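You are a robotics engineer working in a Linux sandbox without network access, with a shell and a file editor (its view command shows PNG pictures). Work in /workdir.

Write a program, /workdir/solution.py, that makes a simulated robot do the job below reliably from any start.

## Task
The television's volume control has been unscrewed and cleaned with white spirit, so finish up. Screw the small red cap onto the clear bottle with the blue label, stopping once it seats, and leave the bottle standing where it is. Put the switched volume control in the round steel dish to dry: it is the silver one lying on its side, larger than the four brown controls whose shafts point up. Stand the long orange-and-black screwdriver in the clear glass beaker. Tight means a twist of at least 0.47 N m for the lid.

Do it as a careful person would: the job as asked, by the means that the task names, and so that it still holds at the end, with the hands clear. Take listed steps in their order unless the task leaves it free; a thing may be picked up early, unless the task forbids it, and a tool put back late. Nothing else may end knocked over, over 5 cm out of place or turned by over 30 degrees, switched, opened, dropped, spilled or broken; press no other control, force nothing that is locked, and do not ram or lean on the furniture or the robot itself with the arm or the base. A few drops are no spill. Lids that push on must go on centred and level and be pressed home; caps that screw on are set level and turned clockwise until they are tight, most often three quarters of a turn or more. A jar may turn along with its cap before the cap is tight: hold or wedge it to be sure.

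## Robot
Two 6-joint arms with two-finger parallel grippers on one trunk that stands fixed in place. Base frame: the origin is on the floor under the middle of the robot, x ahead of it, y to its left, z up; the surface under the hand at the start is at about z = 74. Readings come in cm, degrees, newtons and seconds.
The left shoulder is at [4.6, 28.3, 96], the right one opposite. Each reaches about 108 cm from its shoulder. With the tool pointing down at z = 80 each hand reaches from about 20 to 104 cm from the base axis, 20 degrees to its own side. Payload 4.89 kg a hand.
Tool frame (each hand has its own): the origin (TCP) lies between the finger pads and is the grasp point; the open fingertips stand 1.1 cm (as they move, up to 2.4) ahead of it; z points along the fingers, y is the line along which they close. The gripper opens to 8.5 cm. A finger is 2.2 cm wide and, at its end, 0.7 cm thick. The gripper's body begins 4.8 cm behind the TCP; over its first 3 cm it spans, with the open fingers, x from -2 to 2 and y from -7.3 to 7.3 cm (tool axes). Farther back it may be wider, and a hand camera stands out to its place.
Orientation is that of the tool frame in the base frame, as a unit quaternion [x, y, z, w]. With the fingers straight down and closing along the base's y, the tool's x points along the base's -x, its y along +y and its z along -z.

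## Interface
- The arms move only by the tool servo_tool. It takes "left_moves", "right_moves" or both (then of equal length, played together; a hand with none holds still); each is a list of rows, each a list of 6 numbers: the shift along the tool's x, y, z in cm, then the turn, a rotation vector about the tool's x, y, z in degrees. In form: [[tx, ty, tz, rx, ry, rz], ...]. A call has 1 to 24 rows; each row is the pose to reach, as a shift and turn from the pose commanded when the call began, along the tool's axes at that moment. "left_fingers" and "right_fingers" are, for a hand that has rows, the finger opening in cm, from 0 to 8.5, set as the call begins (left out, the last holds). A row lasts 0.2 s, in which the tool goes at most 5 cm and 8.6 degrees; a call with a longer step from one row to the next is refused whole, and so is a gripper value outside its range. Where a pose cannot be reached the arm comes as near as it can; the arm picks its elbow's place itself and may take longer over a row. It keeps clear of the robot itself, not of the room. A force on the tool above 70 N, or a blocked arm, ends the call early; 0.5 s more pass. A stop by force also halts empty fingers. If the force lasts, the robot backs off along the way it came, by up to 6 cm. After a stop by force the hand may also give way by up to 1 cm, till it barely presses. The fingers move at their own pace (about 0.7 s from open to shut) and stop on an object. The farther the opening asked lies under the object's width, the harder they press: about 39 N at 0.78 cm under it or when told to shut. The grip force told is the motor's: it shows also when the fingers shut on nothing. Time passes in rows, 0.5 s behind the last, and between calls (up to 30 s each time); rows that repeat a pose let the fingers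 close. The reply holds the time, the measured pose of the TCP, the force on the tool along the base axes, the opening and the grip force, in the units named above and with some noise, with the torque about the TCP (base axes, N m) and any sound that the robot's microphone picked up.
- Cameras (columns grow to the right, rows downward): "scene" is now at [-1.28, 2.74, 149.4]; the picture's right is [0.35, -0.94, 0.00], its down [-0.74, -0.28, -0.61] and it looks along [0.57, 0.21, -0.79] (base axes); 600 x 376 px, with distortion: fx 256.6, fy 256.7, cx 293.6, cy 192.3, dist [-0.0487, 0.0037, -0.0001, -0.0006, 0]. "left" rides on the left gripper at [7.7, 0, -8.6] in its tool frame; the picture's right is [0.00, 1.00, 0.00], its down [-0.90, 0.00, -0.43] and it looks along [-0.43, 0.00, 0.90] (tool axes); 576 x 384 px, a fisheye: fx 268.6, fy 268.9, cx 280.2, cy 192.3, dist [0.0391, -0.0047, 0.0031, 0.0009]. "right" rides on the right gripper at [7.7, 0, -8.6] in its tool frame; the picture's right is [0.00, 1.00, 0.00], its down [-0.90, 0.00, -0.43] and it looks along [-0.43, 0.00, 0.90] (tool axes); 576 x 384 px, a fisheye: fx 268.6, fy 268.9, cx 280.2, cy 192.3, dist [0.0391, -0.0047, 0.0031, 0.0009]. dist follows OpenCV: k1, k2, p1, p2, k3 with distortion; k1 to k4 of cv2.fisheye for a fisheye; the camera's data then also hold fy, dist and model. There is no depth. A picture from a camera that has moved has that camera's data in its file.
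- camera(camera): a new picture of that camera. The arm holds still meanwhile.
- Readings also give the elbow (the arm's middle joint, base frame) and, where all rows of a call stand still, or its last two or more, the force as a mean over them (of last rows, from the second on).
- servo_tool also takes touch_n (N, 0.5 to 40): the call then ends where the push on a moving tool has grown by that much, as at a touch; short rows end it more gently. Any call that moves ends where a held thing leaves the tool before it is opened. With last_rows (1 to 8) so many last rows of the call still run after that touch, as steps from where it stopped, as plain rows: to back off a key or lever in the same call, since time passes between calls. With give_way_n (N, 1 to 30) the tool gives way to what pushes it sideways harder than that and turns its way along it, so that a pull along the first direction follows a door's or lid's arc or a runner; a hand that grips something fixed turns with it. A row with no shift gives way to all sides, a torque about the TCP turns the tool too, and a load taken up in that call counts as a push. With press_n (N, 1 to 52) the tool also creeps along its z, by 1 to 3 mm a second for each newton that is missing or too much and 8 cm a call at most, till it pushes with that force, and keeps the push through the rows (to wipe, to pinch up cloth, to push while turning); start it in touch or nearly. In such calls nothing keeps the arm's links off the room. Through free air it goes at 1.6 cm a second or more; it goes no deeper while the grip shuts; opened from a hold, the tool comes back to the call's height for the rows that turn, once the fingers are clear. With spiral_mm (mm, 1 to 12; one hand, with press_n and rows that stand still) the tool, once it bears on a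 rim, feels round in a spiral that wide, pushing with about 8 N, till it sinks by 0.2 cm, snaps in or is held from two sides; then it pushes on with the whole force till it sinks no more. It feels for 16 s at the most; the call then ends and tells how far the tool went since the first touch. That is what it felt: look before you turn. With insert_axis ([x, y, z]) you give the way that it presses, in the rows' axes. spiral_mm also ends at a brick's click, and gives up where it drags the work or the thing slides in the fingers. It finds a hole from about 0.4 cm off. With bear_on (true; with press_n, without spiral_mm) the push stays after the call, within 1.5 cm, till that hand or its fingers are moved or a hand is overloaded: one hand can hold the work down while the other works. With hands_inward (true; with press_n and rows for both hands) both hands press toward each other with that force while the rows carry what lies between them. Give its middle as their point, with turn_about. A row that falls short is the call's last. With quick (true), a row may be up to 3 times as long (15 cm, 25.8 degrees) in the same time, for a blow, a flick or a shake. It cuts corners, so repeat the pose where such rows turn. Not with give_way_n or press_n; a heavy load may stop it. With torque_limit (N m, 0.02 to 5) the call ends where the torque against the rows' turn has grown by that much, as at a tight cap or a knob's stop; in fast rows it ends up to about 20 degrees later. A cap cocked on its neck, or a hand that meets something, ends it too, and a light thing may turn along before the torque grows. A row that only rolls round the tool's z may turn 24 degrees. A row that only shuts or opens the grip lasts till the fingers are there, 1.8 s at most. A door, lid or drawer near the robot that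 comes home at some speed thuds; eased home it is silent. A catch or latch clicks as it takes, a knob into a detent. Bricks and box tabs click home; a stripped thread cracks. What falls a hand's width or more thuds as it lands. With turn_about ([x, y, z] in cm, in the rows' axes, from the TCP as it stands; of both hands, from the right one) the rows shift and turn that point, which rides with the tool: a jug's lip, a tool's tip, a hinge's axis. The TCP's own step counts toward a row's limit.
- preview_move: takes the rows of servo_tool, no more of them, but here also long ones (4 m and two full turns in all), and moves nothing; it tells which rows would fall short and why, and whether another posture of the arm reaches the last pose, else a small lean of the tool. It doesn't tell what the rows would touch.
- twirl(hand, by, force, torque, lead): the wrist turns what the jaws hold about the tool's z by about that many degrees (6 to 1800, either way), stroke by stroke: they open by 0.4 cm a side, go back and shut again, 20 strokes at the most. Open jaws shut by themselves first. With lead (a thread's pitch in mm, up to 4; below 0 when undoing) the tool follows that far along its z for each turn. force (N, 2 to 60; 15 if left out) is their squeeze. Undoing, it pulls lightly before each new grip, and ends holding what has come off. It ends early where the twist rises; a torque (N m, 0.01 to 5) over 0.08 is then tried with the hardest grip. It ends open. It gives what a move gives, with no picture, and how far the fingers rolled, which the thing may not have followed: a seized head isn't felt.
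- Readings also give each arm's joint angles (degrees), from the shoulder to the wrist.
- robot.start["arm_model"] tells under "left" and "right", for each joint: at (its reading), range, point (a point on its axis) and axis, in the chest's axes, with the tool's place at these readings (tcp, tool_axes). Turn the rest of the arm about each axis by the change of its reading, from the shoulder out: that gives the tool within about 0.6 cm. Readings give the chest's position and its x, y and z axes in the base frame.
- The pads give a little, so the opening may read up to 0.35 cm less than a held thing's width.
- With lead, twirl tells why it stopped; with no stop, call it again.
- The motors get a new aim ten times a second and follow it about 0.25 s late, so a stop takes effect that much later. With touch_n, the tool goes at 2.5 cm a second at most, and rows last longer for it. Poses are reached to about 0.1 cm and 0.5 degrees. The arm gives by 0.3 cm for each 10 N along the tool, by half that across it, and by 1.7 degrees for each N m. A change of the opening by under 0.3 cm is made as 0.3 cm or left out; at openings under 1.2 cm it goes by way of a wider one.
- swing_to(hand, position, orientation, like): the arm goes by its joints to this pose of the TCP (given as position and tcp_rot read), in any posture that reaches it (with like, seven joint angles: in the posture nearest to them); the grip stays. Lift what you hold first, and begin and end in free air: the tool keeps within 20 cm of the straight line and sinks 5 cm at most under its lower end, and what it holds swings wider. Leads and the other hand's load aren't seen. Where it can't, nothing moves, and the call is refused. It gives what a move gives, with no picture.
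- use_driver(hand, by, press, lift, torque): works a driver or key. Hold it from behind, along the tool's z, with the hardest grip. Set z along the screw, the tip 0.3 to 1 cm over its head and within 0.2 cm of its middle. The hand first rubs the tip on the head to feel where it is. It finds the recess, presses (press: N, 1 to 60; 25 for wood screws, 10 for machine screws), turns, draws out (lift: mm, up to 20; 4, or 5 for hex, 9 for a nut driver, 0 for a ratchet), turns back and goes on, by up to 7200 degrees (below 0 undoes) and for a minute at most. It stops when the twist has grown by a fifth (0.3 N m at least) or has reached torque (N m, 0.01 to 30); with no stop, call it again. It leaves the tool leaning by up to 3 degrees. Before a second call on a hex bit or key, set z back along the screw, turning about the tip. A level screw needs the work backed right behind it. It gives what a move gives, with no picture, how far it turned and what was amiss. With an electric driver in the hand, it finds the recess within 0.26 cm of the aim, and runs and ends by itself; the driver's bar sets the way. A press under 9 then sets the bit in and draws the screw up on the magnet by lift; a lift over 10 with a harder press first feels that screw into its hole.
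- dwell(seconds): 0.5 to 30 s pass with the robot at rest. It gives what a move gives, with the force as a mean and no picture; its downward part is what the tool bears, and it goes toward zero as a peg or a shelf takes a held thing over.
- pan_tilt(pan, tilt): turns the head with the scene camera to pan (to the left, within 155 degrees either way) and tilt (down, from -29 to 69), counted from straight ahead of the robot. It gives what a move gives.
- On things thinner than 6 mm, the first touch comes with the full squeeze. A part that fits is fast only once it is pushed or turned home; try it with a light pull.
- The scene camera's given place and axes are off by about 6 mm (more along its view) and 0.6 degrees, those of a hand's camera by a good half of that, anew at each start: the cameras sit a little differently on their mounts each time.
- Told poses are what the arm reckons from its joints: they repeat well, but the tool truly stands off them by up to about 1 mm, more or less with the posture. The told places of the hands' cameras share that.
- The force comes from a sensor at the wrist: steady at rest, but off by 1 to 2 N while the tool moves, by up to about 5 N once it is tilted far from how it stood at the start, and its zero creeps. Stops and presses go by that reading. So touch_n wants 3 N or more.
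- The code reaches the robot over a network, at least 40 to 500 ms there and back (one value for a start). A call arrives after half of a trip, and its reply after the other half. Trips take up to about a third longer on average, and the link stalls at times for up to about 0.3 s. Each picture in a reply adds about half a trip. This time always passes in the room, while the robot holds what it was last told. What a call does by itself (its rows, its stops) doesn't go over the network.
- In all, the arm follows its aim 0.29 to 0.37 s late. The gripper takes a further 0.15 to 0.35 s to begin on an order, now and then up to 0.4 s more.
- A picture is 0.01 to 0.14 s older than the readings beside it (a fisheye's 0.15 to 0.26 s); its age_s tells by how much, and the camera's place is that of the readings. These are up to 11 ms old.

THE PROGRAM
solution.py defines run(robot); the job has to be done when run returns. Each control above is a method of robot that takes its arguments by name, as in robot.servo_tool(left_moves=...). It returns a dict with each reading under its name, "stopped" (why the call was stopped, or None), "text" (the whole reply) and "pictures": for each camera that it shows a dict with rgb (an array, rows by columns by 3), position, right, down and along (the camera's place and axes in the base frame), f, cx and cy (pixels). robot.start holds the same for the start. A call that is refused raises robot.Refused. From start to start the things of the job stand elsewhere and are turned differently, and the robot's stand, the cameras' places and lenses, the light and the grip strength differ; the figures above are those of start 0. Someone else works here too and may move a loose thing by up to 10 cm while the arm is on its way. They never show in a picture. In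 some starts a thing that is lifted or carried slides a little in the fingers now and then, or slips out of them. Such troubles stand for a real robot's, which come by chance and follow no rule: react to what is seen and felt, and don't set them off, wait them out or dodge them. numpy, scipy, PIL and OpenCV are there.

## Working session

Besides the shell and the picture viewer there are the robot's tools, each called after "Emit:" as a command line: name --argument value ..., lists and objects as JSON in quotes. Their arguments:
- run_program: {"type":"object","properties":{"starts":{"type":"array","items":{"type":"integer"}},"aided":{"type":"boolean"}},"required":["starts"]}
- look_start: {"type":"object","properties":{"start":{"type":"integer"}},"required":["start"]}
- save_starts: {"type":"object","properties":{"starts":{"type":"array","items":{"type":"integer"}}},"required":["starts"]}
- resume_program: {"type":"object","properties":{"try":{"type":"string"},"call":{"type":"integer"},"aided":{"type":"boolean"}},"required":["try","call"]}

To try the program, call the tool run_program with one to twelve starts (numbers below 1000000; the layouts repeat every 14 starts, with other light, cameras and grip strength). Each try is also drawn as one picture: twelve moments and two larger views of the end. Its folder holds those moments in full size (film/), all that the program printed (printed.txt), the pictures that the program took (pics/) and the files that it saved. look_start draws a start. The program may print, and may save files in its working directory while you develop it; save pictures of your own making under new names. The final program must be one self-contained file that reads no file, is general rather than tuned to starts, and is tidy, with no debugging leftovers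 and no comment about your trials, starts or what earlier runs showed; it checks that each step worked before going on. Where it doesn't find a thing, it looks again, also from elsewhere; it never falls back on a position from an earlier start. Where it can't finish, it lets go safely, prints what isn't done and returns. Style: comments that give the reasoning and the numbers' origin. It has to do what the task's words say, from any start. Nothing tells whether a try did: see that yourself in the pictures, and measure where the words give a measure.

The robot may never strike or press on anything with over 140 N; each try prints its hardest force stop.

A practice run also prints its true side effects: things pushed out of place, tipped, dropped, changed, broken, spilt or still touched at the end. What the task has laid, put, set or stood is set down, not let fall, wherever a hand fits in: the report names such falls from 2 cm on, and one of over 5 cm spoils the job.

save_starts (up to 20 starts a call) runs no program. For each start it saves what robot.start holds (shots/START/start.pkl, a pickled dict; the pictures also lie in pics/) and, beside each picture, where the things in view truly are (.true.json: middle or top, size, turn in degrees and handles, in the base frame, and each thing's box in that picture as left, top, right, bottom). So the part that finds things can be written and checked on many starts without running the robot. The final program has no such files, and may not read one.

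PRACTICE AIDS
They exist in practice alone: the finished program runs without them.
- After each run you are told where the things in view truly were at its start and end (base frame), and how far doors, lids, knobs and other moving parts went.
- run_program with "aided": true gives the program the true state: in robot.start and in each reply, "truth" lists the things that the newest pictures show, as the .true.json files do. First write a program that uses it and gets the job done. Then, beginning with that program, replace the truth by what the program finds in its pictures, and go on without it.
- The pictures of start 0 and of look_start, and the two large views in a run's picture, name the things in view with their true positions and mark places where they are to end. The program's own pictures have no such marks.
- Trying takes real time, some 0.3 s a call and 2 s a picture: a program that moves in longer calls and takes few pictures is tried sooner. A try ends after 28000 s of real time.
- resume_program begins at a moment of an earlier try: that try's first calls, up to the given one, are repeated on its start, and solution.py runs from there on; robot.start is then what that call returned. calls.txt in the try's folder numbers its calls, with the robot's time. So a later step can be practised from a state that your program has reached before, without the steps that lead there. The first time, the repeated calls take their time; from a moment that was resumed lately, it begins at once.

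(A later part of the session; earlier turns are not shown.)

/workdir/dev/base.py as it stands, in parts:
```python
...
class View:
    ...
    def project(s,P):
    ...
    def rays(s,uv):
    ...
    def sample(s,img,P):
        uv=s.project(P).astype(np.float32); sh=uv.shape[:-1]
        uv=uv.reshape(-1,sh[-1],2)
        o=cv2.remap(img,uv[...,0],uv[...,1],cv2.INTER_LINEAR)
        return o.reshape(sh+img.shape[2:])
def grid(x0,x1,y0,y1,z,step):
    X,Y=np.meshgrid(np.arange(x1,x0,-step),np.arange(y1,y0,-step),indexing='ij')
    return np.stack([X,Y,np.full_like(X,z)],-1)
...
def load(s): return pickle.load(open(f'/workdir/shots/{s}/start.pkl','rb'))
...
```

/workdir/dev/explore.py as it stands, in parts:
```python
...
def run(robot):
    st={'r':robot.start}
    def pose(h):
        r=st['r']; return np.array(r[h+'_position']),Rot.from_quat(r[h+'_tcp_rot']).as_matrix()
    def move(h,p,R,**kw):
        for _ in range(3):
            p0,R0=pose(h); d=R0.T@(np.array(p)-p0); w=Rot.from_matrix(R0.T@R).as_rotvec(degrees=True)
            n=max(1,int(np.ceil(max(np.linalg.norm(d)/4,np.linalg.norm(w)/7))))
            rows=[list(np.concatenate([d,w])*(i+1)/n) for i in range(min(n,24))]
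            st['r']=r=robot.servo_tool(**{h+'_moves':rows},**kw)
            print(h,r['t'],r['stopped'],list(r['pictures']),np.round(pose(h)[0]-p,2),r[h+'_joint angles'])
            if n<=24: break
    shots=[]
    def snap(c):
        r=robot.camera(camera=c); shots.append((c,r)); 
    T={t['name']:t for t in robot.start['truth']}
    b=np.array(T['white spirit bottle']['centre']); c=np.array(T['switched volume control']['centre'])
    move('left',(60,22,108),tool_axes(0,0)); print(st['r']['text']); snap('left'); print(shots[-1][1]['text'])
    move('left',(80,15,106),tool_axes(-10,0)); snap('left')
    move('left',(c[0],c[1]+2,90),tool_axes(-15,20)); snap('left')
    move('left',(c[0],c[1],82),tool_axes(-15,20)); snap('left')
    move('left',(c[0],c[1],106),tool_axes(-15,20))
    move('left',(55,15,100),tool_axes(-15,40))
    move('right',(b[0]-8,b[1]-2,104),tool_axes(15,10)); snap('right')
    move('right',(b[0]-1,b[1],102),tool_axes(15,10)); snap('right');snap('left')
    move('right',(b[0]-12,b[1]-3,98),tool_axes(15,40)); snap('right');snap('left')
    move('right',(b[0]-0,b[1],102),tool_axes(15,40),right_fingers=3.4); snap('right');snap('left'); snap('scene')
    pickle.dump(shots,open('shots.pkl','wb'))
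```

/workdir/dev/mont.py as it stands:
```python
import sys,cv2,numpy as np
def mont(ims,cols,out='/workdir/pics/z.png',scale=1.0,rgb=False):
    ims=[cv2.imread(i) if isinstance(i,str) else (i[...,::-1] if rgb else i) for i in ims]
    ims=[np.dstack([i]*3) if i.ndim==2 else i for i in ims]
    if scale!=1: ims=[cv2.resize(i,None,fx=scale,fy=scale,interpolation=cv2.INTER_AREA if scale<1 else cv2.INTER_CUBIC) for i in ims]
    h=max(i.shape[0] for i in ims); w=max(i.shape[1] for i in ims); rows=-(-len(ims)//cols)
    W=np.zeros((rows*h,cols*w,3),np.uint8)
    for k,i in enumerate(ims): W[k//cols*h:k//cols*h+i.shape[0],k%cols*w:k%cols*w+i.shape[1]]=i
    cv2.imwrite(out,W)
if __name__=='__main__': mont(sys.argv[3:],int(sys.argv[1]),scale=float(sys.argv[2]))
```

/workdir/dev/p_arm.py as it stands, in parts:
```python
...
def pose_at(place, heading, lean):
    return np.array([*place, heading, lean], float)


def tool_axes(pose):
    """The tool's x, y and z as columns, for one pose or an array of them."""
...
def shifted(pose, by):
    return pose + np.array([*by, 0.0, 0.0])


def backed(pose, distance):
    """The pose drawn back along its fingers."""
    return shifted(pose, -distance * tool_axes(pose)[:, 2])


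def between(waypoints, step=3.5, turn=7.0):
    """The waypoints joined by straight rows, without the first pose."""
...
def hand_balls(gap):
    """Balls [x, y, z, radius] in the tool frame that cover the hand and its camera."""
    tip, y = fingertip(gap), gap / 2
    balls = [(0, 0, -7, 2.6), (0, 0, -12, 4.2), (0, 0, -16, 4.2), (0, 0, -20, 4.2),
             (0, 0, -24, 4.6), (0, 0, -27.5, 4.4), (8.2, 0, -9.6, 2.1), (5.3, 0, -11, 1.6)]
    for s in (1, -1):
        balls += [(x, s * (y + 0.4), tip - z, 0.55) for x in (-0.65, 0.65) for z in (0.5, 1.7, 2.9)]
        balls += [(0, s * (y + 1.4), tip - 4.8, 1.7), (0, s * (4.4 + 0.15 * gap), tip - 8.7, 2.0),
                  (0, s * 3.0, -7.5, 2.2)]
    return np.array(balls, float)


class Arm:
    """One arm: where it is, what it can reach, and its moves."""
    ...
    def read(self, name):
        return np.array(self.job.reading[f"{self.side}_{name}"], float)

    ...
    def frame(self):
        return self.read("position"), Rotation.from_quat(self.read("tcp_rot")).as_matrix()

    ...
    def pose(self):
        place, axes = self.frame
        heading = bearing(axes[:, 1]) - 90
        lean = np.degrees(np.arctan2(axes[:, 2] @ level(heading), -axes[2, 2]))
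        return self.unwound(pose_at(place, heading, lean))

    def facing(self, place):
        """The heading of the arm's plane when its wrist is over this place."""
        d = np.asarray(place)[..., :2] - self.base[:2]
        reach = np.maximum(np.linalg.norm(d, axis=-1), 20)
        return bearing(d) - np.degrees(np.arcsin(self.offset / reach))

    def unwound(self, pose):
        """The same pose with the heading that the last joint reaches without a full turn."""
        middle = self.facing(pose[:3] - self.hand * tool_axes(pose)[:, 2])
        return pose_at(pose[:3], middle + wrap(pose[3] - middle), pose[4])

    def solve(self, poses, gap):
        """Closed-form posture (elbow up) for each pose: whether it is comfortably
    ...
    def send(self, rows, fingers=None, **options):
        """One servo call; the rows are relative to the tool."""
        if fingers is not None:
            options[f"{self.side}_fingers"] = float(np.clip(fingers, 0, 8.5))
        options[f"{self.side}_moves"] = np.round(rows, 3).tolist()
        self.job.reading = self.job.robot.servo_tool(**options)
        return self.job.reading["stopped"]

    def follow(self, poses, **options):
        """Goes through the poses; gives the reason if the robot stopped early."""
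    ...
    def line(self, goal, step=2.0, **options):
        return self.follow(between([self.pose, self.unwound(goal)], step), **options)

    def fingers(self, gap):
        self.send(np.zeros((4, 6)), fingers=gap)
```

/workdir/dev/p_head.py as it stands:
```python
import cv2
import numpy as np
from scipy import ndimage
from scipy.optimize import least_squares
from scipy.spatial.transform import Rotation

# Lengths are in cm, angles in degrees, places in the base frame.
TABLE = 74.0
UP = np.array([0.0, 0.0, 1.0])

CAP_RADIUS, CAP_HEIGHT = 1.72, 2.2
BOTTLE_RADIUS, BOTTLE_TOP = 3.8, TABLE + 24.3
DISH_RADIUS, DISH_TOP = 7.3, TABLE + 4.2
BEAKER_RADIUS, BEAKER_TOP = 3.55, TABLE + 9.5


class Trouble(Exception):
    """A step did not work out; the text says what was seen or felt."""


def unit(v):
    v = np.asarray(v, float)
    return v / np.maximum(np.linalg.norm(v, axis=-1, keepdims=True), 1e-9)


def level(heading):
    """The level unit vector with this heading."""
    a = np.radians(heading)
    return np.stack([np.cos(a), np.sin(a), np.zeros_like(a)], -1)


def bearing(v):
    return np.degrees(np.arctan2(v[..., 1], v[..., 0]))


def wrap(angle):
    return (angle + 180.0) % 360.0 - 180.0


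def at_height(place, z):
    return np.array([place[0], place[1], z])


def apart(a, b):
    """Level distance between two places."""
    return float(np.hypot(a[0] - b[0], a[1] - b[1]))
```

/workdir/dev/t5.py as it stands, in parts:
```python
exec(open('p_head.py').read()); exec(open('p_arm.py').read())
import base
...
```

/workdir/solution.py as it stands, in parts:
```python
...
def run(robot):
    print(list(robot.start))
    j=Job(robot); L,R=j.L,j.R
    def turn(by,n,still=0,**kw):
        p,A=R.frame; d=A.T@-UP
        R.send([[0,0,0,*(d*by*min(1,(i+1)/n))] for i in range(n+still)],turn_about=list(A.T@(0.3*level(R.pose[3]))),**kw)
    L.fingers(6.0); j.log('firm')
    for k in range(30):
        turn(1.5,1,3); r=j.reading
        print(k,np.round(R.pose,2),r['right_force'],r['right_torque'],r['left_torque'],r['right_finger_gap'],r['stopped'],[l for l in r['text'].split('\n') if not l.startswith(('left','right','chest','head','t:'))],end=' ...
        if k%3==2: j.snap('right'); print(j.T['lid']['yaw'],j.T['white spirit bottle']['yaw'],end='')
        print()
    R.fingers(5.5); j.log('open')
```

```bash
cd /workdir; head -13 runs/005_start1/printed.txt | cut -c1-420
```

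```text
['stopped', 'text', 't', 'left_position', 'left_tcp_rot', 'left_force', 'left_torque', 'left_finger_gap', 'left_gripper_force', 'left_joint angles', 'left_elbow', 'right_position', 'right_tcp_rot', 'right_force', 'right_torque', 'right_finger_gap', 'right_gripper_force', 'right_joint angles', 'right_elbow', "right joints allow a turn about the tool's z of", 'chest position', 'chest axes', 'head pan, tilt', 'truth', '
firm 89.7 | None | R [87.22 -5.98 98.25 15.32 31.29] [0.2, -1.8, 7.2] [0.1, 0.11, 0.06] 3.46 31.8 | L [4.3, 4.4, -3.1] [-0.64, -0.21, -0.46] 7.07 29.0 []
0 [87.22 -5.97 98.25 14.18 31.32] [0.5, -2.8, 8.1] [0.14, 0.2, 0.23] [-0.49, -0.17, -0.57] 3.46 None [] 
1 [87.22 -5.98 98.25 12.9  31.3 ] [0.8, -1.4, 8.0] [0.12, 0.07, 0.26] [-0.53, -0.22, -0.67] 3.46 None [] 
2 [87.21 -5.97 98.25 11.48 31.27] [1.2, -1.0, 8.3] [0.12, 0.08, 0.31] [-0.52, -0.21, -0.65] 3.46 None [] 52.0 -146.0
3 [87.2  -5.96 98.25 10.14 31.34] [1.4, -1.6, 8.2] [0.11, 0.1, 0.35] [-0.41, -0.16, -0.77] 3.46 None [] 
4 [87.2  -5.95 98.25  8.54 31.41] [1.2, -2.2, 8.2] [0.12, 0.04, 0.41] [-0.57, -0.21, -0.74] 3.46 None [] 
5 [87.21 -5.91 98.25  7.09 31.26] [0.0, -2.9, 7.9] [0.08, 0.05, 0.41] [-0.61, -0.19, -0.81] 3.46 None [] 48.0 -146.0
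6 [87.21 -5.93 98.25  5.75 31.37] [0.1, -2.4, 8.2] [0.06, 0.25, 0.46] [-0.62, -0.23, -0.87] 3.46 None [] 
7 [87.2  -5.92 98.25  4.39 31.35] [-0.2, -2.6, 9.0] [0.21, 0.17, 0.51] [-0.62, -0.2, -0.9] 3.46 None [] 
8 [87.19 -5.91 98.26  2.97 31.32] [0.6, -3.3, 8.2] [0.09, 0.05, 0.57] [-0.62, -0.25, -0.89] 3.46 None [] 44.0 -147.0
9 [87.2  -5.92 98.26  1.37 31.22] [0.4, -2.2, 7.4] [0.29, 0.05, 0.58] [-0.66, -0.19, -0.95] 3.46 None [] 
10 [87.2  -5.89 98.28 -0.16 31.47] [0.7, -2.4, 7.2] [0.17, 0.01, 0.6] [-0.61, -0.21, -0.98] 3.46 None [] 
```

```bash
cd /workdir/dev
cat > t6.py <<'E'
from base import *
from mont import mont
S=pickle.load(open('../runs/002_start1/shots.pkl','rb'))
V=[View(r['pictures'][c]) for c,r in S]
def top(v,c,z,wx,wy,step,yaw=0):
    G=grid(-wx,wx,-wy,wy,0,step)@Rot.from_euler('z',yaw,degrees=True).as_matrix().T+[c[0],c[1],z]
    im=np.clip(v.sample(v.rgb,G)*1.3,0,255).astype(np.uint8)
    for u in range(-int(wy)+1,int(wy)): im[::6,int((wy-u)/step)]=(0,255,255) if u else (255,0,0)
    for u in range(-int(wx)+1,int(wx)): im[int((wx-u)/step),::6]=(0,255,255) if u else (255,0,0)
    return im
S4=pickle.load(open('../runs/004_start1/shots.pkl','rb'))
v=View(S4[0][1]['pictures']['right'])
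a=top(v,(62.4,-7.6),75.5,3,12,1/30,-73-90)
b=top(V[0],(55.8,28.7),78.2,9,9,1/20)
# fingers in tool-frame camera
p=dict(S4[0][1]['pictures']['right']); p.update(position=[7.7,0,-8.6],right=[0,1,0],down=[-.903,0,-.43],along=[-.43,0,.903])
ims=[]
for src in [S4[0][1]['pictures']['right']['rgb'],S[3][1]['pictures']['left']['rgb']]:
    w=View(p); im=cv2.resize((255*(src/255.)**0.6).astype(np.uint8),None,fx=4,fy=4,interpolation=cv2.INTER_CUBIC)
    for s in (1,-1):
        for x in (-1.1,1.1):
            for y in (4.26,4.96):
                for z in (1.1,-2.65):
                    u=(w.project([x,s*y,z])+.5)*4; cv2.circle(im,tuple(int(t) for t in u),2,(255,0,0),-1)
    ims+= [im[880:1400,480:840],im[880:1400,1440:1800]]
W=np.zeros((880,1440,3),np.uint8); W[:520]=np.hstack(ims); W[520:520+a.shape[0],:a.shape[1]]=a; W[520:880,800:1160]=b[:360,:360]
mont([W],1,rgb=True)
E
python3 t6.py
```

```text
(no output)
```

View /workdir/pics/z.png

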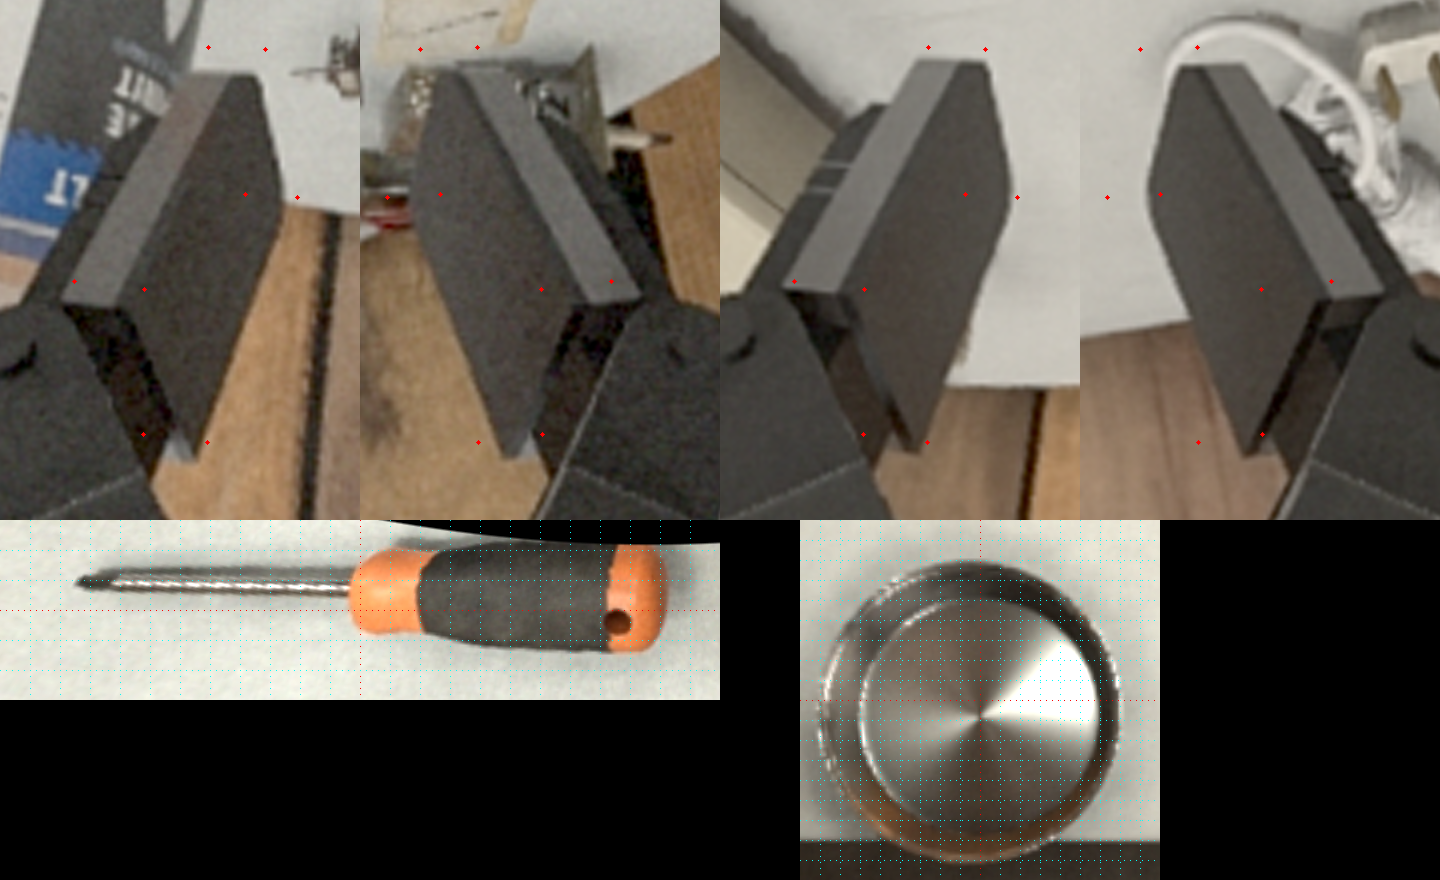

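```bash
cd /workdir/dev && python3 - <<'E'
s=open('p_arm.py').read()
s=s.replace("(8.2, 0, -9.6, 2.1), (5.3, 0, -11, 1.6)]","(8.2, 0, -9.6, 2.1), (5.3, 0, -11, 1.6),\n             (-4.6, 0, -9.9, 2.4)]")
open('p_arm.py','w').write(s)
E
cat > p_plan.py <<'E'

# ---------------------------------------------------------------- keeping clear

def posts_of(name, place):
    """Upright cylinders [x, y, radius, top] that cover one of the job's things."""
    x, y = place[:2]
    if name == "bottle":
        return [(x, y, BOTTLE_RADIUS, TABLE + 17), (x, y, 2.9, TABLE + 20), (x, y, 1.9, BOTTLE_TOP + 0.6)]
    if name == "dish":
        return [(*(place[:2] + DISH_RADIUS * level(a)[:2]), 0.7, DISH_TOP) for a in range(0, 360, 12)]
    if name == "screwdriver":
        way = level(place[2])[:2]
        return ([(*(place[:2] + t * way), 1.7, TABLE + 3.1) for t in np.arange(-3, 4.6, 1.5)]
                + [(*(place[:2] + t * way), 0.6, TABLE + 1.6) for t in np.arange(6, DRIVER_TIP, 1.0)])
    return [{"cap": (x, y, CAP_RADIUS, TABLE + CAP_HEIGHT), "control": (x, y, 2.6, TABLE + 2.4),
             "beaker": (x, y, BEAKER_RADIUS + 0.3, BEAKER_TOP)}[name]]


class Room:
    """What one arm has to keep clear of: the table, the things, the clutter, the other arm."""

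    def __init__(self, arm, without=(), gap=None, load=()):
        job = arm.job
        self.arm, self.clutter, self.load = arm, job.clutter, np.reshape(load, (-1, 4))
        self.gap = arm.gap if gap is None else gap
        posts = [p for name, place in job.places.items() if name not in without
                 for p in posts_of(name, place)]
        self.posts = np.reshape(posts + job.extra_posts, (-1, 4))
        other = job.left if arm is job.right else job.right
        _, balls, self.other_radii = other.solve(other.pose, other.gap)
        self.other = balls[0]

    def clearance(self, poses):
        """The least free distance at each pose; minus infinity if it is out of reach."""
        poses = np.atleast_2d(poses)
        good, balls, radii = self.arm.solve(poses, self.gap)
        free = np.full(len(poses), -np.inf)
        if not good.any():
            return free
        poses, balls = poses[good], balls[good]
        # Fingers and load come down to the table on purpose; all else stays off it.
        least = (balls[..., 2] - radii - TABLE)[:, radii > 1].min(1)
        if len(self.load):
            carried = poses[:, None, :3] + np.einsum("nij,kj->nki", tool_axes(poses), self.load[:, :3])
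            balls, radii = np.concatenate([balls, carried], 1), np.append(radii, self.load[:, 3])
        if len(self.posts):
            out = np.linalg.norm(balls[..., None, :2] - self.posts[:, :2], axis=-1) - self.posts[:, 2]
            over = balls[..., None, 2] - self.posts[:, 3]
            off = np.hypot(np.maximum(out, 0), np.maximum(over, 0)) + np.minimum(np.maximum(out, over), 0)
            least = np.minimum(least, (off.min(2) - radii).min(1))
        if self.clutter is not None:
            least = np.minimum(least, (self.clutter.distance(balls) - radii).min(1))
        off = cdist(balls.reshape(-1, 3), self.other) - self.other_radii
        free[good] = np.minimum(least, (off.min(1).reshape(len(poses), -1) - radii).min(1))
        return free

    def along(self, waypoints, step=1.5):
        """The least clearance on straight lines through the waypoints."""
        return self.clearance(np.vstack([waypoints[:1], between(waypoints, step, 5.0)])).min()

    def route(self, start, goal):
        """A short way with plenty of room, by at most two raised waypoints; None if there is none."""
        def raised(pose):
            inward = unit(at_height(self.arm.base - pose[:3], 0))
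            options = [shifted(pose, up * UP + back * inward) for up in (0, 7, 14, 22, 30)
                       for back in (0, 10, 22) if pose[2] + up < max(TABLE + 42, pose[2] + 8)]
            return [self.arm.unwound(p) for p in options]

        def cost(a, b):
            rows = between([a, b], 2.5, 6.0)
            free = self.clearance(rows)
            if free.min() < floor:
                return np.inf
            length = np.linalg.norm(b[:3] - a[:3]) + 0.1 * np.hypot(*(b - a)[3:])
            # Close shaves cost extra, since a loose thing may have been shifted meanwhile.
            return length * (1 + 0.4 * np.mean(np.maximum(7 - free, 0) ** 2))

        here = self.clearance(start)[0]
        floor = min(1.5, self.clearance(goal)[0] - 0.2, here - 0.2 if here > -np.inf else 0.0)
        if floor == -np.inf:
            return None
        firsts = [(cost(start, a), a) for a in raised(start) + [self.arm.home]]
        lasts = [(cost(b, goal), b) for b in raised(goal)]
        best, way = np.inf, None
        for ends, a, b in sorted(((ca + cb, a, b) for ca, a in firsts for cb, b in lasts),
                                 key=lambda option: option[0]):
            if ends + np.linalg.norm(b[:3] - a[:3]) < best:
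                total = ends + cost(a, b)
                if total < best:
                    best, way = total, [start, a, b, goal]
        return way

E
sed -i 's/^from scipy.spatial.transform import Rotation/from scipy.spatial.distance import cdist\nfrom scipy.spatial.transform import Rotation/; s/^BEAKER_RADIUS, BEAKER_TOP = .*/&\nDRIVER_TIP = 15.5/' p_head.py
cat > t7.py <<'E'
from base import *
S4=pickle.load(open('../runs/004_start1/shots.pkl','rb'))
S=pickle.load(open('../runs/002_start1/shots.pkl','rb'))
# triangulate the screwdriver's tip and orange parts
def tri(obs):
    A=np.zeros((3,3));b=np.zeros(3)
    for v,uv in obs:
        d=v.rays(np.array(uv,float)); M=np.eye(3)-np.outer(d,d); A+=M;b+=M@v.pos
    return np.linalg.solve(A,b)
V=[View(S[k][1]['pictures']['left']) for k in (0,1,6,8)]
print(tri([(V[0],(81,157)),(V[1],(80.5,80.5)),(V[2],(111.5,115))]))
print(np.array([62.4,-7.6])+10.2*np.array([np.cos(np.radians(-73)),np.sin(np.radians(-73))]))
E
python3 t7.py
```

```text
[ 64.67677997 -16.77209293  74.21046381]
[ 65.38219139 -17.35430851]
```

```bash
cd /workdir/dev && python3 - <<'E'
s=open('p_plan.py').read()
old=s[s.index("        # Fingers and load come down"):s.index("        if len(self.posts):")]
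new='''        # The fingers, the only small balls, come down to the table on purpose.
        least = (balls[..., 2] - radii - TABLE)[:, radii > 1].min(1)
        if len(self.load):
            carried = poses[:, None, :3] + np.einsum("nij,kj->nki", tool_axes(poses), self.load[:, :3])
            least = np.minimum(least, (carried[..., 2] - self.load[:, 3] - TABLE).min(1))
            balls, radii = np.concatenate([balls, carried], 1), np.append(radii, self.load[:, 3])
'''
open('p_plan.py','w').write(s.replace(old,new))
E
sed -i 's/^DRIVER_TIP = 15.5/DRIVER_TIP, DRIVER_SLOPE = 15.8, 4.3/' p_head.py
cat > x_all.py <<'E'
import pickle
NAMES={'lid':'cap','white spirit bottle':'bottle','switched volume control':'control','steel parts dish':'dish','cross screwdriver':'screwdriver','lab beaker':'beaker'}
class Job:
    def __init__(s,robot):
        s.robot=robot; s.reading=robot.start; s.left=Arm(s,'left'); s.right=Arm(s,'right'); s.shots=[]; s.T={}; s.places={}; s.clutter=None; s.extra_posts=[]
        s.upd(robot.start); s.shots=[('start',c,robot.start['pictures'][c],s.rd(),dict(s.T)) for c in ('scene','left','right')]
    def rd(s): return {k:v for k,v in s.reading.items() if k not in('pictures','truth')}
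    def upd(s,r):
        for t in r.get('truth',[]):
            if t['name'] in NAMES:
                n=NAMES[t['name']]; old=s.T.get(n); s.T[n]=t
                if old and apart(old['centre'],t['centre'])>1 : print('   moved',n,old['centre'],t['centre'],s.reading['t'])
                c=t['handles'][0] if n=='screwdriver' else t['centre']
                s.places[n]=np.array([c[0],c[1],t['yaw']])
            if t['name']=='volume shaft': s.T['shaft']=t
    def snap(s,c,tag):
        r=s.robot.camera(camera=c); s.upd(r); s.shots.append((tag,c,r['pictures'][c],s.rd(),dict(s.T)))
    def log(s,tag,a):
        r=s.reading
        print(tag,r['t'],'|',(r['stopped'] or '')[:90],'|',a.side,np.round(a.pose,1),a.read('force'),a.read('torque'),a.gap,a.read('gripper_force'),[l[:80] for l in r['text'].split('\n') if not l.startswith(('left','right','chest','head','t:','stopped'))])
    def travel(s,arm,goal,without=(),load=(),**kw):
        way=Room(arm,without,load=load).route(arm.pose,arm.unwound(goal))
        if way is None: raise Trouble(f'no way {arm.pose} {goal}')
        st=arm.follow(between(way),**kw)
        if st: s.log('STOP',arm)
    def survey(s):
        for arm,poses in ((s.right,[(52,-30,100,0,-20),(58,-34,108,0,0),(74,-14,108,10,0)]),(s.left,[(60,14,100,0,-20),(60,22,108,0,0),(84,10,106,-10,5)])):
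            for p in poses:
                s.travel(arm,np.array(p,float)); s.snap(arm.side,'survey')
            s.travel(arm,arm.home)
        s.snap('scene','survey')
    def grip(s,arm,name,grip,opening,squeeze):
        s.travel(arm,shifted(grip,7*UP),fingers=opening); s.snap(arm.side,'above '+name)
        arm.line(grip,1.0,touch_n=8); s.log('down',arm); arm.fingers(squeeze); s.log('grip',arm); s.snap(arm.side,'grip '+name)
        arm.line(shifted(grip,6*UP),1.0); s.log('lift',arm); s.snap(arm.side,'lift '+name); print('  ',s.T[name],s.T.get('shaft'))
    def cap(s):
        R,L=s.right,s.left; b=at_height(s.places['bottle'],BOTTLE_TOP)
        def on_cap(foot,h,lean): return pose_at(foot+UP*2.75-0.3*level(h),h,lean)
        s.travel(R,pose_at(b+UP*6-9*level(R.facing(b)),R.facing(b),20)); s.snap('right','bottle')
        room=Room(R,('bottle','cap'),3.5); mid=R.facing(b)
        for lean in (25,30,35,40,45):
            if min(room.along([on_cap(b+UP*z,mid+38,lean),on_cap(b+UP*z,mid-38,lean)]) for z in (-2,5))>0: break
        c=at_height(s.places['cap'],TABLE); room=Room(R,('cap',),5.5)
        opts=[(min(room.along([on_cap(c,h,lean),on_cap(c+7*UP,h,lean)]),2.5)-0.005*abs(h-R.facing(c)),h) for h in R.facing(c)+np.arange(-120,121,10)]
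        sc,h=max(opts); print('cap plan',lean,h,sc)
        s.grip(R,'cap',on_cap(c,h,lean),5.5,0)
        s.travel(R,on_cap(b+UP*3,mid+35,lean),without=('cap','bottle') if 0 else ('cap',)); s.snap('right','over neck')
        b=at_height(s.places['bottle'],BOTTLE_TOP)
        room=Room(L,('bottle','cap'),8.5)
        def hold(h,back=0): return pose_at(at_height(b,86.5)-(0.6+back)*level(h),h,65)
        opts=[(min(room.along([hold(h),hold(h,9)]),3)-0.01*abs(h+45),h) for h in np.arange(-85,20,5.)]
        sc,hh=max(opts); print('hold plan',hh,sc)
        s.travel(L,hold(hh,9),without=('cap',)); s.snap('left','prehold'); s.snap('right','prehold')
        L.line(hold(hh),1.0,touch_n=6); L.fingers(7.0); s.log('held',L); s.snap('right','over neck held')
        R.line(on_cap(b+UP*1.5,mid+35,lean),1.0); s.snap('right','near neck')
        R.line(on_cap(b-UP*2.2,mid+35,lean),0.25,touch_n=4); s.log('touch',R); s.snap('right','on neck')
        def turn(by,n,still=0,**kw):
            p,A=R.frame; d=A.T@-UP
            R.send([[0,0,0,*(d*by*min(1,(i+1)/n))] for i in range(n+still)],turn_about=list(A.T@(0.3*level(R.pose[3]))),**kw)
        zero=R.read('torque')[2]; L.fingers(6.3); total=0; tw=0
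        while tw<0.6 and total<720:
            left=R.pose[3]-(mid-35)
            if left<3:
                z=R.pose[2]; R.fingers(5.0); R.line(on_cap(at_height(b,z-2.75),mid+35,lean)); R.fingers(5.0); zero=R.read('torque')[2]; R.fingers(0); s.log('regrip',R); continue
            by=min(left,np.clip((0.63-tw)/0.04,2,12))
            turn(by,int(np.ceil(by/4)),3,press_n=6,insert_axis=list(R.frame[1].T@-UP)); total+=by; tw=R.read('torque')[2]-zero; print(f'({total:.0f} {tw:.2f} {R.pose[2]:.2f})',end='')
        s.log('tight',R); R.fingers(5.5); s.snap('right','tight'); R.line(shifted(R.pose,4*UP)); s.snap('right','capped')
        L.fingers(8.5); L.line(hold(hh,9),1.0); print(s.T['cap'],s.T['bottle']); s.snap('right','capped')
        s.travel(R,R.home,without=('cap',)); s.travel(L,L.home,without=('cap',))
    def control(s):
        c=s.places['control']; L=s.left; best=[]
        look=at_height(c,92); look[0]=min(look[0]+2,96)
        for lean in range(0,50,10):
            p=pose_at(look+UP*lean*0,L.facing(c),lean)
            for dz in (0,6,12):
                if Room(L).clearance(shifted(p,dz*UP))[0]>2: break
            else: continue
            s.travel(L,shifted(p,dz*UP),without=('cap',)); s.snap('left','control'); break
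        c=s.places['control']; body=at_height(c,TABLE)-0.2*level(c[2])
        for arm in (s.left,s.right):
            room=Room(arm,('control','cap'),6.5)
            for k in range(4):
              for dh in (0,-10,10,-20,20):
                for lean in range(-20,50,10):
                    h=c[2]+90*k+dh; t=np.radians(lean)
                    g=arm.unwound(pose_at(body+UP*(0.25+2.3*np.cos(t)+1.1*abs(np.sin(t)))-1.3*np.sin(t)*level(h),h,lean))
                    fr=room.along([g,shifted(g,7*UP)])
                    best.append((min(fr,2.5)-0.02*abs(lean)-0.04*abs(dh)-1.2*(k%2)-(arm is s.right)*0.5-0.002*abs(g[3]),len(best),arm,g,k,dh,fr))
        sc,_,arm,g,k,dh,fr=max(best); print('control plan',arm.side,np.round(g,1),k,dh,fr)
        if arm is s.right: s.travel(L,L.home,without=('cap',))
        s.grip(arm,'control',g,7.5 if k%2 else 6.0,0)
        d=s.places['dish']; room=Room(arm,('control','cap'),6.0); opts=[]
        for h in range(-180,180,15):
            p=arm.unwound(pose_at(at_height(d,g[2]+0.3)-1.3*np.sin(np.radians(g[4]))*level(h),h,g[4])); opts.append((min(room.along([p,shifted(p,10*UP)]),2.5)-0.005*abs(p[3]-g[3]),len(opts),p))
        p=max(opts)[2]; print('dish plan',max(opts))
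        s.travel(arm,shifted(p,10*UP),without=('cap','control'),load=[(0,0,1.2,2.6)]); s.snap(arm.side,'over dish')
        arm.line(shifted(p,1.5*UP)); arm.line(shifted(p,-0.8*UP),0.25,touch_n=3); s.log('touch',arm); arm.fingers(arm.gap+1.6); s.snap(arm.side,'put')
        arm.line(shifted(p,12*UP)); s.snap(arm.side,'in dish'); print(s.T['control'],s.T.get('shaft')); arm.fingers(8.5)
        s.travel(arm,arm.home,without=('cap','control'))
    def driver(s):
        arm=s.right; d=s.places['screwdriver']; k=s.places['beaker']
        s.travel(arm,pose_at(at_height(k,106)+4*level(0),0,0),without=('cap','control')); s.snap('right','beaker')
        s.travel(arm,pose_at(at_height(d,104)+4*level(0),0,0),without=('cap','control')); s.snap('right','driver')
        d=s.places['screwdriver']; k=s.places['beaker']
        handle=at_height(d,TABLE+1.45); tip=handle+DRIVER_TIP*level(d[2])-1.2*UP; best=[]
        def put(tipl,g,sign,h,tilt,place):
            p=pose_at((0,0,0),h,g[4]+sign*(90-DRIVER_SLOPE-tilt))
            return arm.unwound(shifted(p,place-tool_axes(p)@tipl))
        for arm in (s.right,):
            r1=Room(arm,('screwdriver','cap','control'),5.5); r2=Room(arm,('screwdriver','cap','control'),5.0)
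            for sign in (1,-1):
                for lam in (0,10,20,30,-10):
                    lean=-sign*lam; t=np.radians(lean); h=d[2]+(180 if sign>0 else 0)
                    g=arm.unwound(pose_at(at_height(d,TABLE+0.25+2.3*np.cos(t)+1.1*abs(np.sin(t)))-1.2*np.sin(t)*level(h),h,lean))
                    f1=r1.along([g,shifted(g,7*UP)])
                    if f1<0: continue
                    tipl=tool_axes(g).T@(tip-g[:3])
                    for h in range(-180,180,20):
                        away=sign*level(h); foot=at_height(k,TABLE+0.5)-2.3*away
                        w=[put(tipl,g,sign,h,12,at_height(k,BEAKER_TOP+2.5)),put(tipl,g,sign,h,12,foot),put(tipl,g,sign,h,24,foot)]
                        w.append(backed(w[-1],7))
                        f2=r2.along(w)
                        best.append((min(f1,2.5)+min(f2,2)-0.02*abs(lam-20)-0.004*abs(wrap(h-arm.facing(k)))-0.3*(sign<0),len(best),arm,g,w,tipl,f1,f2))
        sc,_,arm,g,w,tipl,f1,f2=max(best); print('driver plan',np.round(g,1),np.round(w,1),f1,f2)
        s.grip(arm,'screwdriver',g,5.5,0)
        load=[(*(tipl*t),1.7 if t<0.4 else 0.6) for t in np.linspace(-0.2,1,9)]
        s.travel(arm,w[0],without=('cap','control','screwdriver'),load=load); s.snap('right','over beaker'); s.snap('scene','over beaker'); s.snap('left','over beaker'); print(s.T['screwdriver'])
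        arm.line(shifted(w[1],1.5*UP),1.0,touch_n=4); s.log('in',arm); arm.line(shifted(w[1],-1.0*UP),0.2,touch_n=3); s.log('touch',arm); s.snap('right','floor')
        dz=arm.pose[2]-w[1][2]+0.05
        arm.follow(between([arm.pose,shifted(w[2],dz*UP)],0.4,2)); s.log('lean',arm); s.snap('right','leaned'); print(s.T['screwdriver'])
        arm.fingers(5.0); s.log('open',arm); arm.line(w[3],1.0); s.snap('right','stood'); print(s.T['screwdriver'],s.T['beaker'])
        arm.line(shifted(w[3],8*UP),2.0); s.snap('right','stood'); arm.fingers(8.5)
        s.travel(arm,arm.home,without=('cap','control','screwdriver')); s.snap('scene','end'); s.snap('right','end'); s.snap('left','end'); print(s.T['screwdriver'],s.T['beaker'])
def run(robot):
    j=Job(robot)
    try:
        j.survey(); j.cap(); j.control(); j.driver()
    finally:
        pickle.dump(j.shots,open('shots.pkl','wb'))
E
cat p_head.py p_arm.py p_plan.py x_all.py > ../solution.py
```

```text
(no output)
```

Emit:
run_program --starts '[2]' --aided true

```text
start 2: the program ran to its end; ended at 246 s after 131 calls; force stops 0; side effects: none; picture: runs/006_start2/film.png
truly, at the start (base frame, cm): white spirit bottle middle [88.9, -3.3, 86.1], turned -51.0 degrees; switched volume control middle [103.2, 8.8, 75.2], turned 82.0 degrees; steel parts dish middle [56.1, 38.5, 76.1], turned -86.0 degrees; cross screwdriver middle [57.0, 7.2, 75.5], turned 152.0 degrees; lab beaker middle [73.1, 1.6, 78.7], turned -163.0 degrees
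truly, at the end (base frame, cm): white spirit bottle middle [88.9, -3.4, 86.1], turned -51.0 degrees; switched volume control middle [56.5, 38.2, 76.6], turned 79.0 degrees; steel parts dish middle [56.1, 38.5, 76.1], turned -86.0 degrees; cross screwdriver middle [74.4, 2.1, 83.6], turned -161.0 degrees; lab beaker middle [73.0, 1.6, 78.7], turned -163.0 degrees
truly, parts that move: meter range dial turns from 0 (shut) to 180 (open) degrees: 0 at the start, 0 to 0 on the way, 0 at the end; volume shaft turns from 0 (shut) to 300 (open) degrees: 0 at the start, 0 to 0 on the way, 0 at the end; 1M control shaft turns from 0 (shut) to 280 (open) degrees: 0 at the start, 0 to 0 on the way, 0 at the end; 500R control shaft turns from 0 (shut) to 280 (open) degrees: 0 at the start, 0 to 0 on the way, 0 at the end; 250K control shaft turns from 0 (shut) to 280 (open) degrees: 0 at the start, 0 to 0 on the way, 0 at the end; channel shaft turns from 0 (shut) to 330 (open) degrees: 0 at the start, 0 to 0 on the way, 0 at the end; nylon tuning sleeve turns from 0 (shut) to 300 (open) degrees: -0 at the start, -0 to -0 on the way, -0 at the end; black tuning shaft turns from 0 (shut) to 270 (open) degrees: -0 at the start, -0 to -0 on the way, -0 at the end
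 4.7  76.7 -28.   10. ] [[ 75.    2.3 101.7  20.   83.7]
 [ 72.8   1.5  90.2  20.   83.7]
 [ 75.9   2.6  89.4  20.   71.7]
 [ 69.6   0.3  91.6  20.   71.7]] 3.763532535795875 2.7786630194320736
down 210.6 |  | right [ 61.8   4.7  76.7 -28.   10. ] [ 0.4 -0.5  0.1] [0.06 0.05 0.01] 5.47 0.0 []
grip 212.9 |  | right [ 61.8   4.7  76.7 -28.   10. ] [ 0.1 -0.3  0.4] [0.02 0.01 0.01] 3.36 40.3 []
lift 215.2 |  | right [ 61.8   4.6  82.7 -28.   10. ] [ 0.  -0.5 -1.4] [ 0.02 -0.04  0.  ] 3.36 41.0 []
   {'name': 'cross screwdriver', 'centre': [57.0, 7.1, 81.5], 'size': [20.4, 3.4, 3.1], 'yaw': 152.0, 'tilt': 0, 'foot_top_z': [79.9, 83.0], 'handles': [[62.0, 4.5, 81.4]]} {'name': 'volume shaft', 'centre': [56.5, 41.2, 76.6], 'handles': [[56.5, 41.5, 76.6]], 'moves': 'turns', 'axis': [-0.18, -0.98, 0.0], 'pivot': [56.1, 39.4, 76.6], 'now': 0.0, 'shut_open': [0.0, 300.0]}
   moved screwdriver [57.0, 7.1, 81.5] [74.8, 2.0, 96.1] 220.0
{'name': 'cross screwdriver', 'centre': [74.8, 2.0, 96.1], 'size': [20.4, 3.4, 3.1], 'yaw': -159.0, 'tilt': 74, 'foot_top_z': [85.8, 106.3], 'handles': [[76.3, 2.6, 101.5]]}
in 225.9 |  | right [72.8  1.6 91.6 20.2 83.5] [ 2.7 -0.2 -2.2] [ 0.07 -0.16  0.18] 3.36 40.8 []
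touch 228.8 | stopped in row 11 (right hand): the force on the tool changed by as much as was asked; the | right [72.8  1.5 90.  19.7 83.6] [ 2.6 -0.4 -1.6] [ 0.17 -0.29  0.23] 3.36 40.9 []
   moved screwdriver [74.8, 2.0, 96.1] [72.5, 1.3, 84.5] 228.8
lean 231.8 |  | right [75.8  2.6 89.3 20.1 71.7] [ 1.7 -0.5 -2.5] [ 0.07 -0.19  0.18] 3.36 41.1 []
   moved screwdriver [72.5, 1.3, 84.5] [74.4, 1.9, 83.9] 231.8
{'name': 'cross screwdriver', 'centre': [74.4, 1.9, 83.9], 'size': [20.4, 3.4, 3.1], 'yaw': -159.0, 'tilt': 62, 'foot_top_z': [74.2, 93.6], 'handles': [[76.9, 2.9, 88.9]]}
open 234.2 |  | right [75.8  2.6 89.3 20.  71.9] [ 1.7 -0.3 -1.9] [ 0.06 -0.19  0.18] 5.04 0.1 []
{'name': 'cross screwdriver', 'centre': [74.4, 2.1, 83.6], 'size': [20.4, 3.4, 3.1], 'yaw': -161.0, 'tilt': 58, 'foot_top_z': [74.0, 93.2], 'handles': [[77.3, 3.1, 88.4]]} {'name': 'lab beaker', 'centre': [73.0, 1.6, 78.7], 'size': [7.5, 7.1, 9.5], 'yaw': -163.0, 'tilt': 0, 'foot_top_z': [74.0, 83.5]}
{'name': 'cross screwdriver', 'centre': [74.4, 2.1, 83.6], 'size': [20.4, 3.4, 3.1], 'yaw': -161.0, 'tilt': 58, 'foot_top_z': [74.0, 93.2], 'handles': [[77.3, 3.1, 88.4]]} {'name': 'lab beaker', 'centre': [73.0, 1.6, 78.7], 'size': [7.5, 7.1, 9.5], 'yaw': -163.0, 'tilt': 0, 'foot_top_z': [74.0, 83.5]}
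```

```bash
cd /workdir; head -32 runs/006_start2/printed.txt | cut -c1-400
```

```text
cap plan 25 -50.2579159351113 2.066047929393229
down 37.4 |  | right [ 69.8  10.2  76.7 -50.2  25.1] [-0.1 -0.3 -0.6] [0.01 0.   0.02] 5.52 0.1 []
grip 39.7 |  | right [ 69.8  10.2  76.7 -50.2  25.1] [-0.3 -0.3 -0.9] [ 0.   -0.03  0.01] 3.44 40.3 []
lift 42.3 |  | right [ 69.8  10.3  82.7 -50.2  25. ] [ 0.2 -0.9 -1. ] [ 0.07  0.01 -0.02] 3.44 40.2 []
   {'name': 'lid', 'centre': [70.0, 10.0, 81.1], 'size': [3.5, 3.5, 2.2], 'yaw': -90.0, 'tilt': 0, 'foot_top_z': [80.0, 82.2]} None
   moved cap [70.0, 10.0, 81.1] [88.8, -3.4, 102.4] 47.7
hold plan -60.0 2.85
held 59.8 |  | left [ 88.6  -2.8  86.6 -60.3  64.8] [ 3.5 -0.3 -0.9] [-0.06  0.06 -0.21] 7.28 8.8 []
touch 65.2 | stopped in row 14 (right hand): the force on the tool changed by as much as was asked; the | right [88.7 -3.5 99.5 51.8 25.2] [0.2 0.1 0.5] [0.04 0.14 0.1 ] 3.44 40.7 []
(12 -0.04 99.49)(24 0.00 99.48)(36 -0.04 99.49)(48 -0.06 99.48)(60 -0.09 99.44)(70 -0.05 99.44)regrip 89.5 |  | right [88.8 -3.5 99.  51.4 24.6] [ 0.6 -1.3  0.1] [0.06 0.02 0.08] 3.44 40.7 []
(82 -0.04 98.99)(94 -0.05 98.97)(106 -0.02 98.97)(118 -0.02 98.95)(130 -0.04 98.95)(140 -0.09 98.94)regrip 111.1 |  | right [88.7 -3.5 98.5 51.5 24.9] [ 1.6 -1.4  0. ] [0.08 0.02 0.04] 3.4 40.8 []
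(152 0.07 98.50)(164 0.03 98.49)(176 0.04 98.49)(188 0.04 98.47)(200 -0.01 98.46)(210 -0.04 98.44)regrip 132.8 |  | right [88.7 -3.4 98.1 51.4 24.5] [ 2.9 -2.5  0.9] [0.07 0.06 0.11] 3.44 40.8 []
(222 -0.01 98.11)(234 -0.02 98.09)(246 0.11 98.06)(258 0.48 98.05)(262 0.55 98.07)(264 0.62 98.07)tight 144.3 |  | right [88.6 -3.2 98.1 -1.1 24.6] [ 1.2 -3.3  5.5] [-0.14  0.07  0.72] 3.44 41.2 []
{'name': 'lid', 'centre': [88.9, -3.4, 97.6], 'size': [3.5, 3.5, 2.2], 'yaw': 112.0, 'tilt': 0, 'foot_top_z': [96.5, 98.7]} {'name': 'white spirit bottle', 'centre': [88.9, -3.4, 86.1], 'size': [7.6, 7.6, 24.3], 'yaw': -51.0, 'tilt': 0, 'foot_top_z': [74.0, 98.3]}
control plan left [102.5   8.7  76.8  -8.   30. ] 3 0 3.6899346400575155
down 174.5 |  | left [102.6   8.7  76.9  -8.   29.8] [ 0.   0.1 -0.2] [0.09 0.   0.04] 7.48 0.2 []
grip 176.7 |  | left [102.7   8.6  77.2  -8.   30.3] [-1.   0.5  5.4] [ 0.15 -0.02  0.04] 4.28 40.7 []
lift 179.1 |  | left [102.5   8.7  82.4  -8.   29.6] [ 0.7 -0.4 -0.8] [0.14 0.08 0.03] 4.2 37.9 []
   {'name': 'switched volume control', 'centre': [103.6, 8.5, 80.6], 'size': [4.0, 3.6, 2.4], 'yaw': 74.0, 'tilt': 17, 'foot_top_z': [78.8, 82.4]} {'name': 'volume shaft', 'centre': [103.8, 11.4, 79.8], 'handles': [[103.9, 11.7, 79.7]], 'moves': 'turns', 'axis': [-0.27, -0.92, 0.29], 'pivot': [103.3, 9.7, 80.3], 'now': -0.0, 'shut_open': [0.0, 300.0]}
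dish plan (np.float64(0.5181205184869815), 12, array([5.54500000e+01, 3.85000000e+01, 7.70918584e+01, 1.77635684e-15,
       3.00000000e+01]))
   moved control [103.6, 8.5, 80.6] [56.6, 38.5, 85.2] 184.2
touch 187.5 | stopped in row 2 (left hand): the force on the tool changed by as much as was asked; the c | left [55.4 38.5 78.7 -0.3 30. ] [0.6 0.1 0.7] [0.08 0.09 0.02] 4.2 36.7 []
{'name': 'switched volume control', 'centre': [56.5, 38.2, 76.6], 'size': [4.0, 3.6, 2.4], 'yaw': 79.0, 'tilt': 0, 'foot_top_z': [75.4, 77.8]} {'name': 'volume shaft', 'centre': [56.5, 41.2, 76.6], 'handles': [[56.5, 41.5, 76.6]], 'moves': 'turns', 'axis': [-0.18, -0.98, 0.0], 'pivot': [56.1, 39.4, 76.6], 'now': 0.0, 'shut_open': [0.0, 300.0]}
driver plan [ 61.8   4.7  76.7 -28.   10. ] [[ 75.    2.3 101.7  20.   83.7]
 [ 72.8   1.5  90.2  20.   83.7]
 [ 75.9   2.6  89.4  20.   71.7]
 [ 69.6   0.3  91.6  20.   71.7]] 3.763532535795875 2.7786630194320736
down 210.6 |  | right [ 61.8   4.7  76.7 -28.   10. ] [ 0.4 -0.5  0.1] [0.06 0.05 0.01] 5.47 0.0 []
grip 212.9 |  | right [ 61.8   4.7  76.7 -28.   10. ] [ 0.1 -0.3  0.4] [0.02 0.01 0.01] 3.36 40.3 []
lift 215.2 |  | right [ 61.8   4.6  82.7 -28.   10. ] [ 0.  -0.5 -1.4] [ 0.02 -0.04  0.  ] 3.36 41.0 []
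   {'name': 'cross screwdriver', 'centre': [57.0, 7.1, 81.5], 'size': [20.4, 3.4, 3.1], 'yaw': 152.0, 'tilt': 0, 'foot_top_z': [79.9, 83.0], 'handles': [[62.0, 4.5, 81.4]]} {'name': 'volume shaft', 'centre': [56.5, 41.2, 76.6], 'handles': [[56.5, 41.5, 76.6]], 'moves': 'turns', 'axis': [-0.18, -0.98, 0.0], 'pivot': [56.1, 39.4, 76.6], 'now': 0.0, 'shut_open': [0.0, 300.0]}
```

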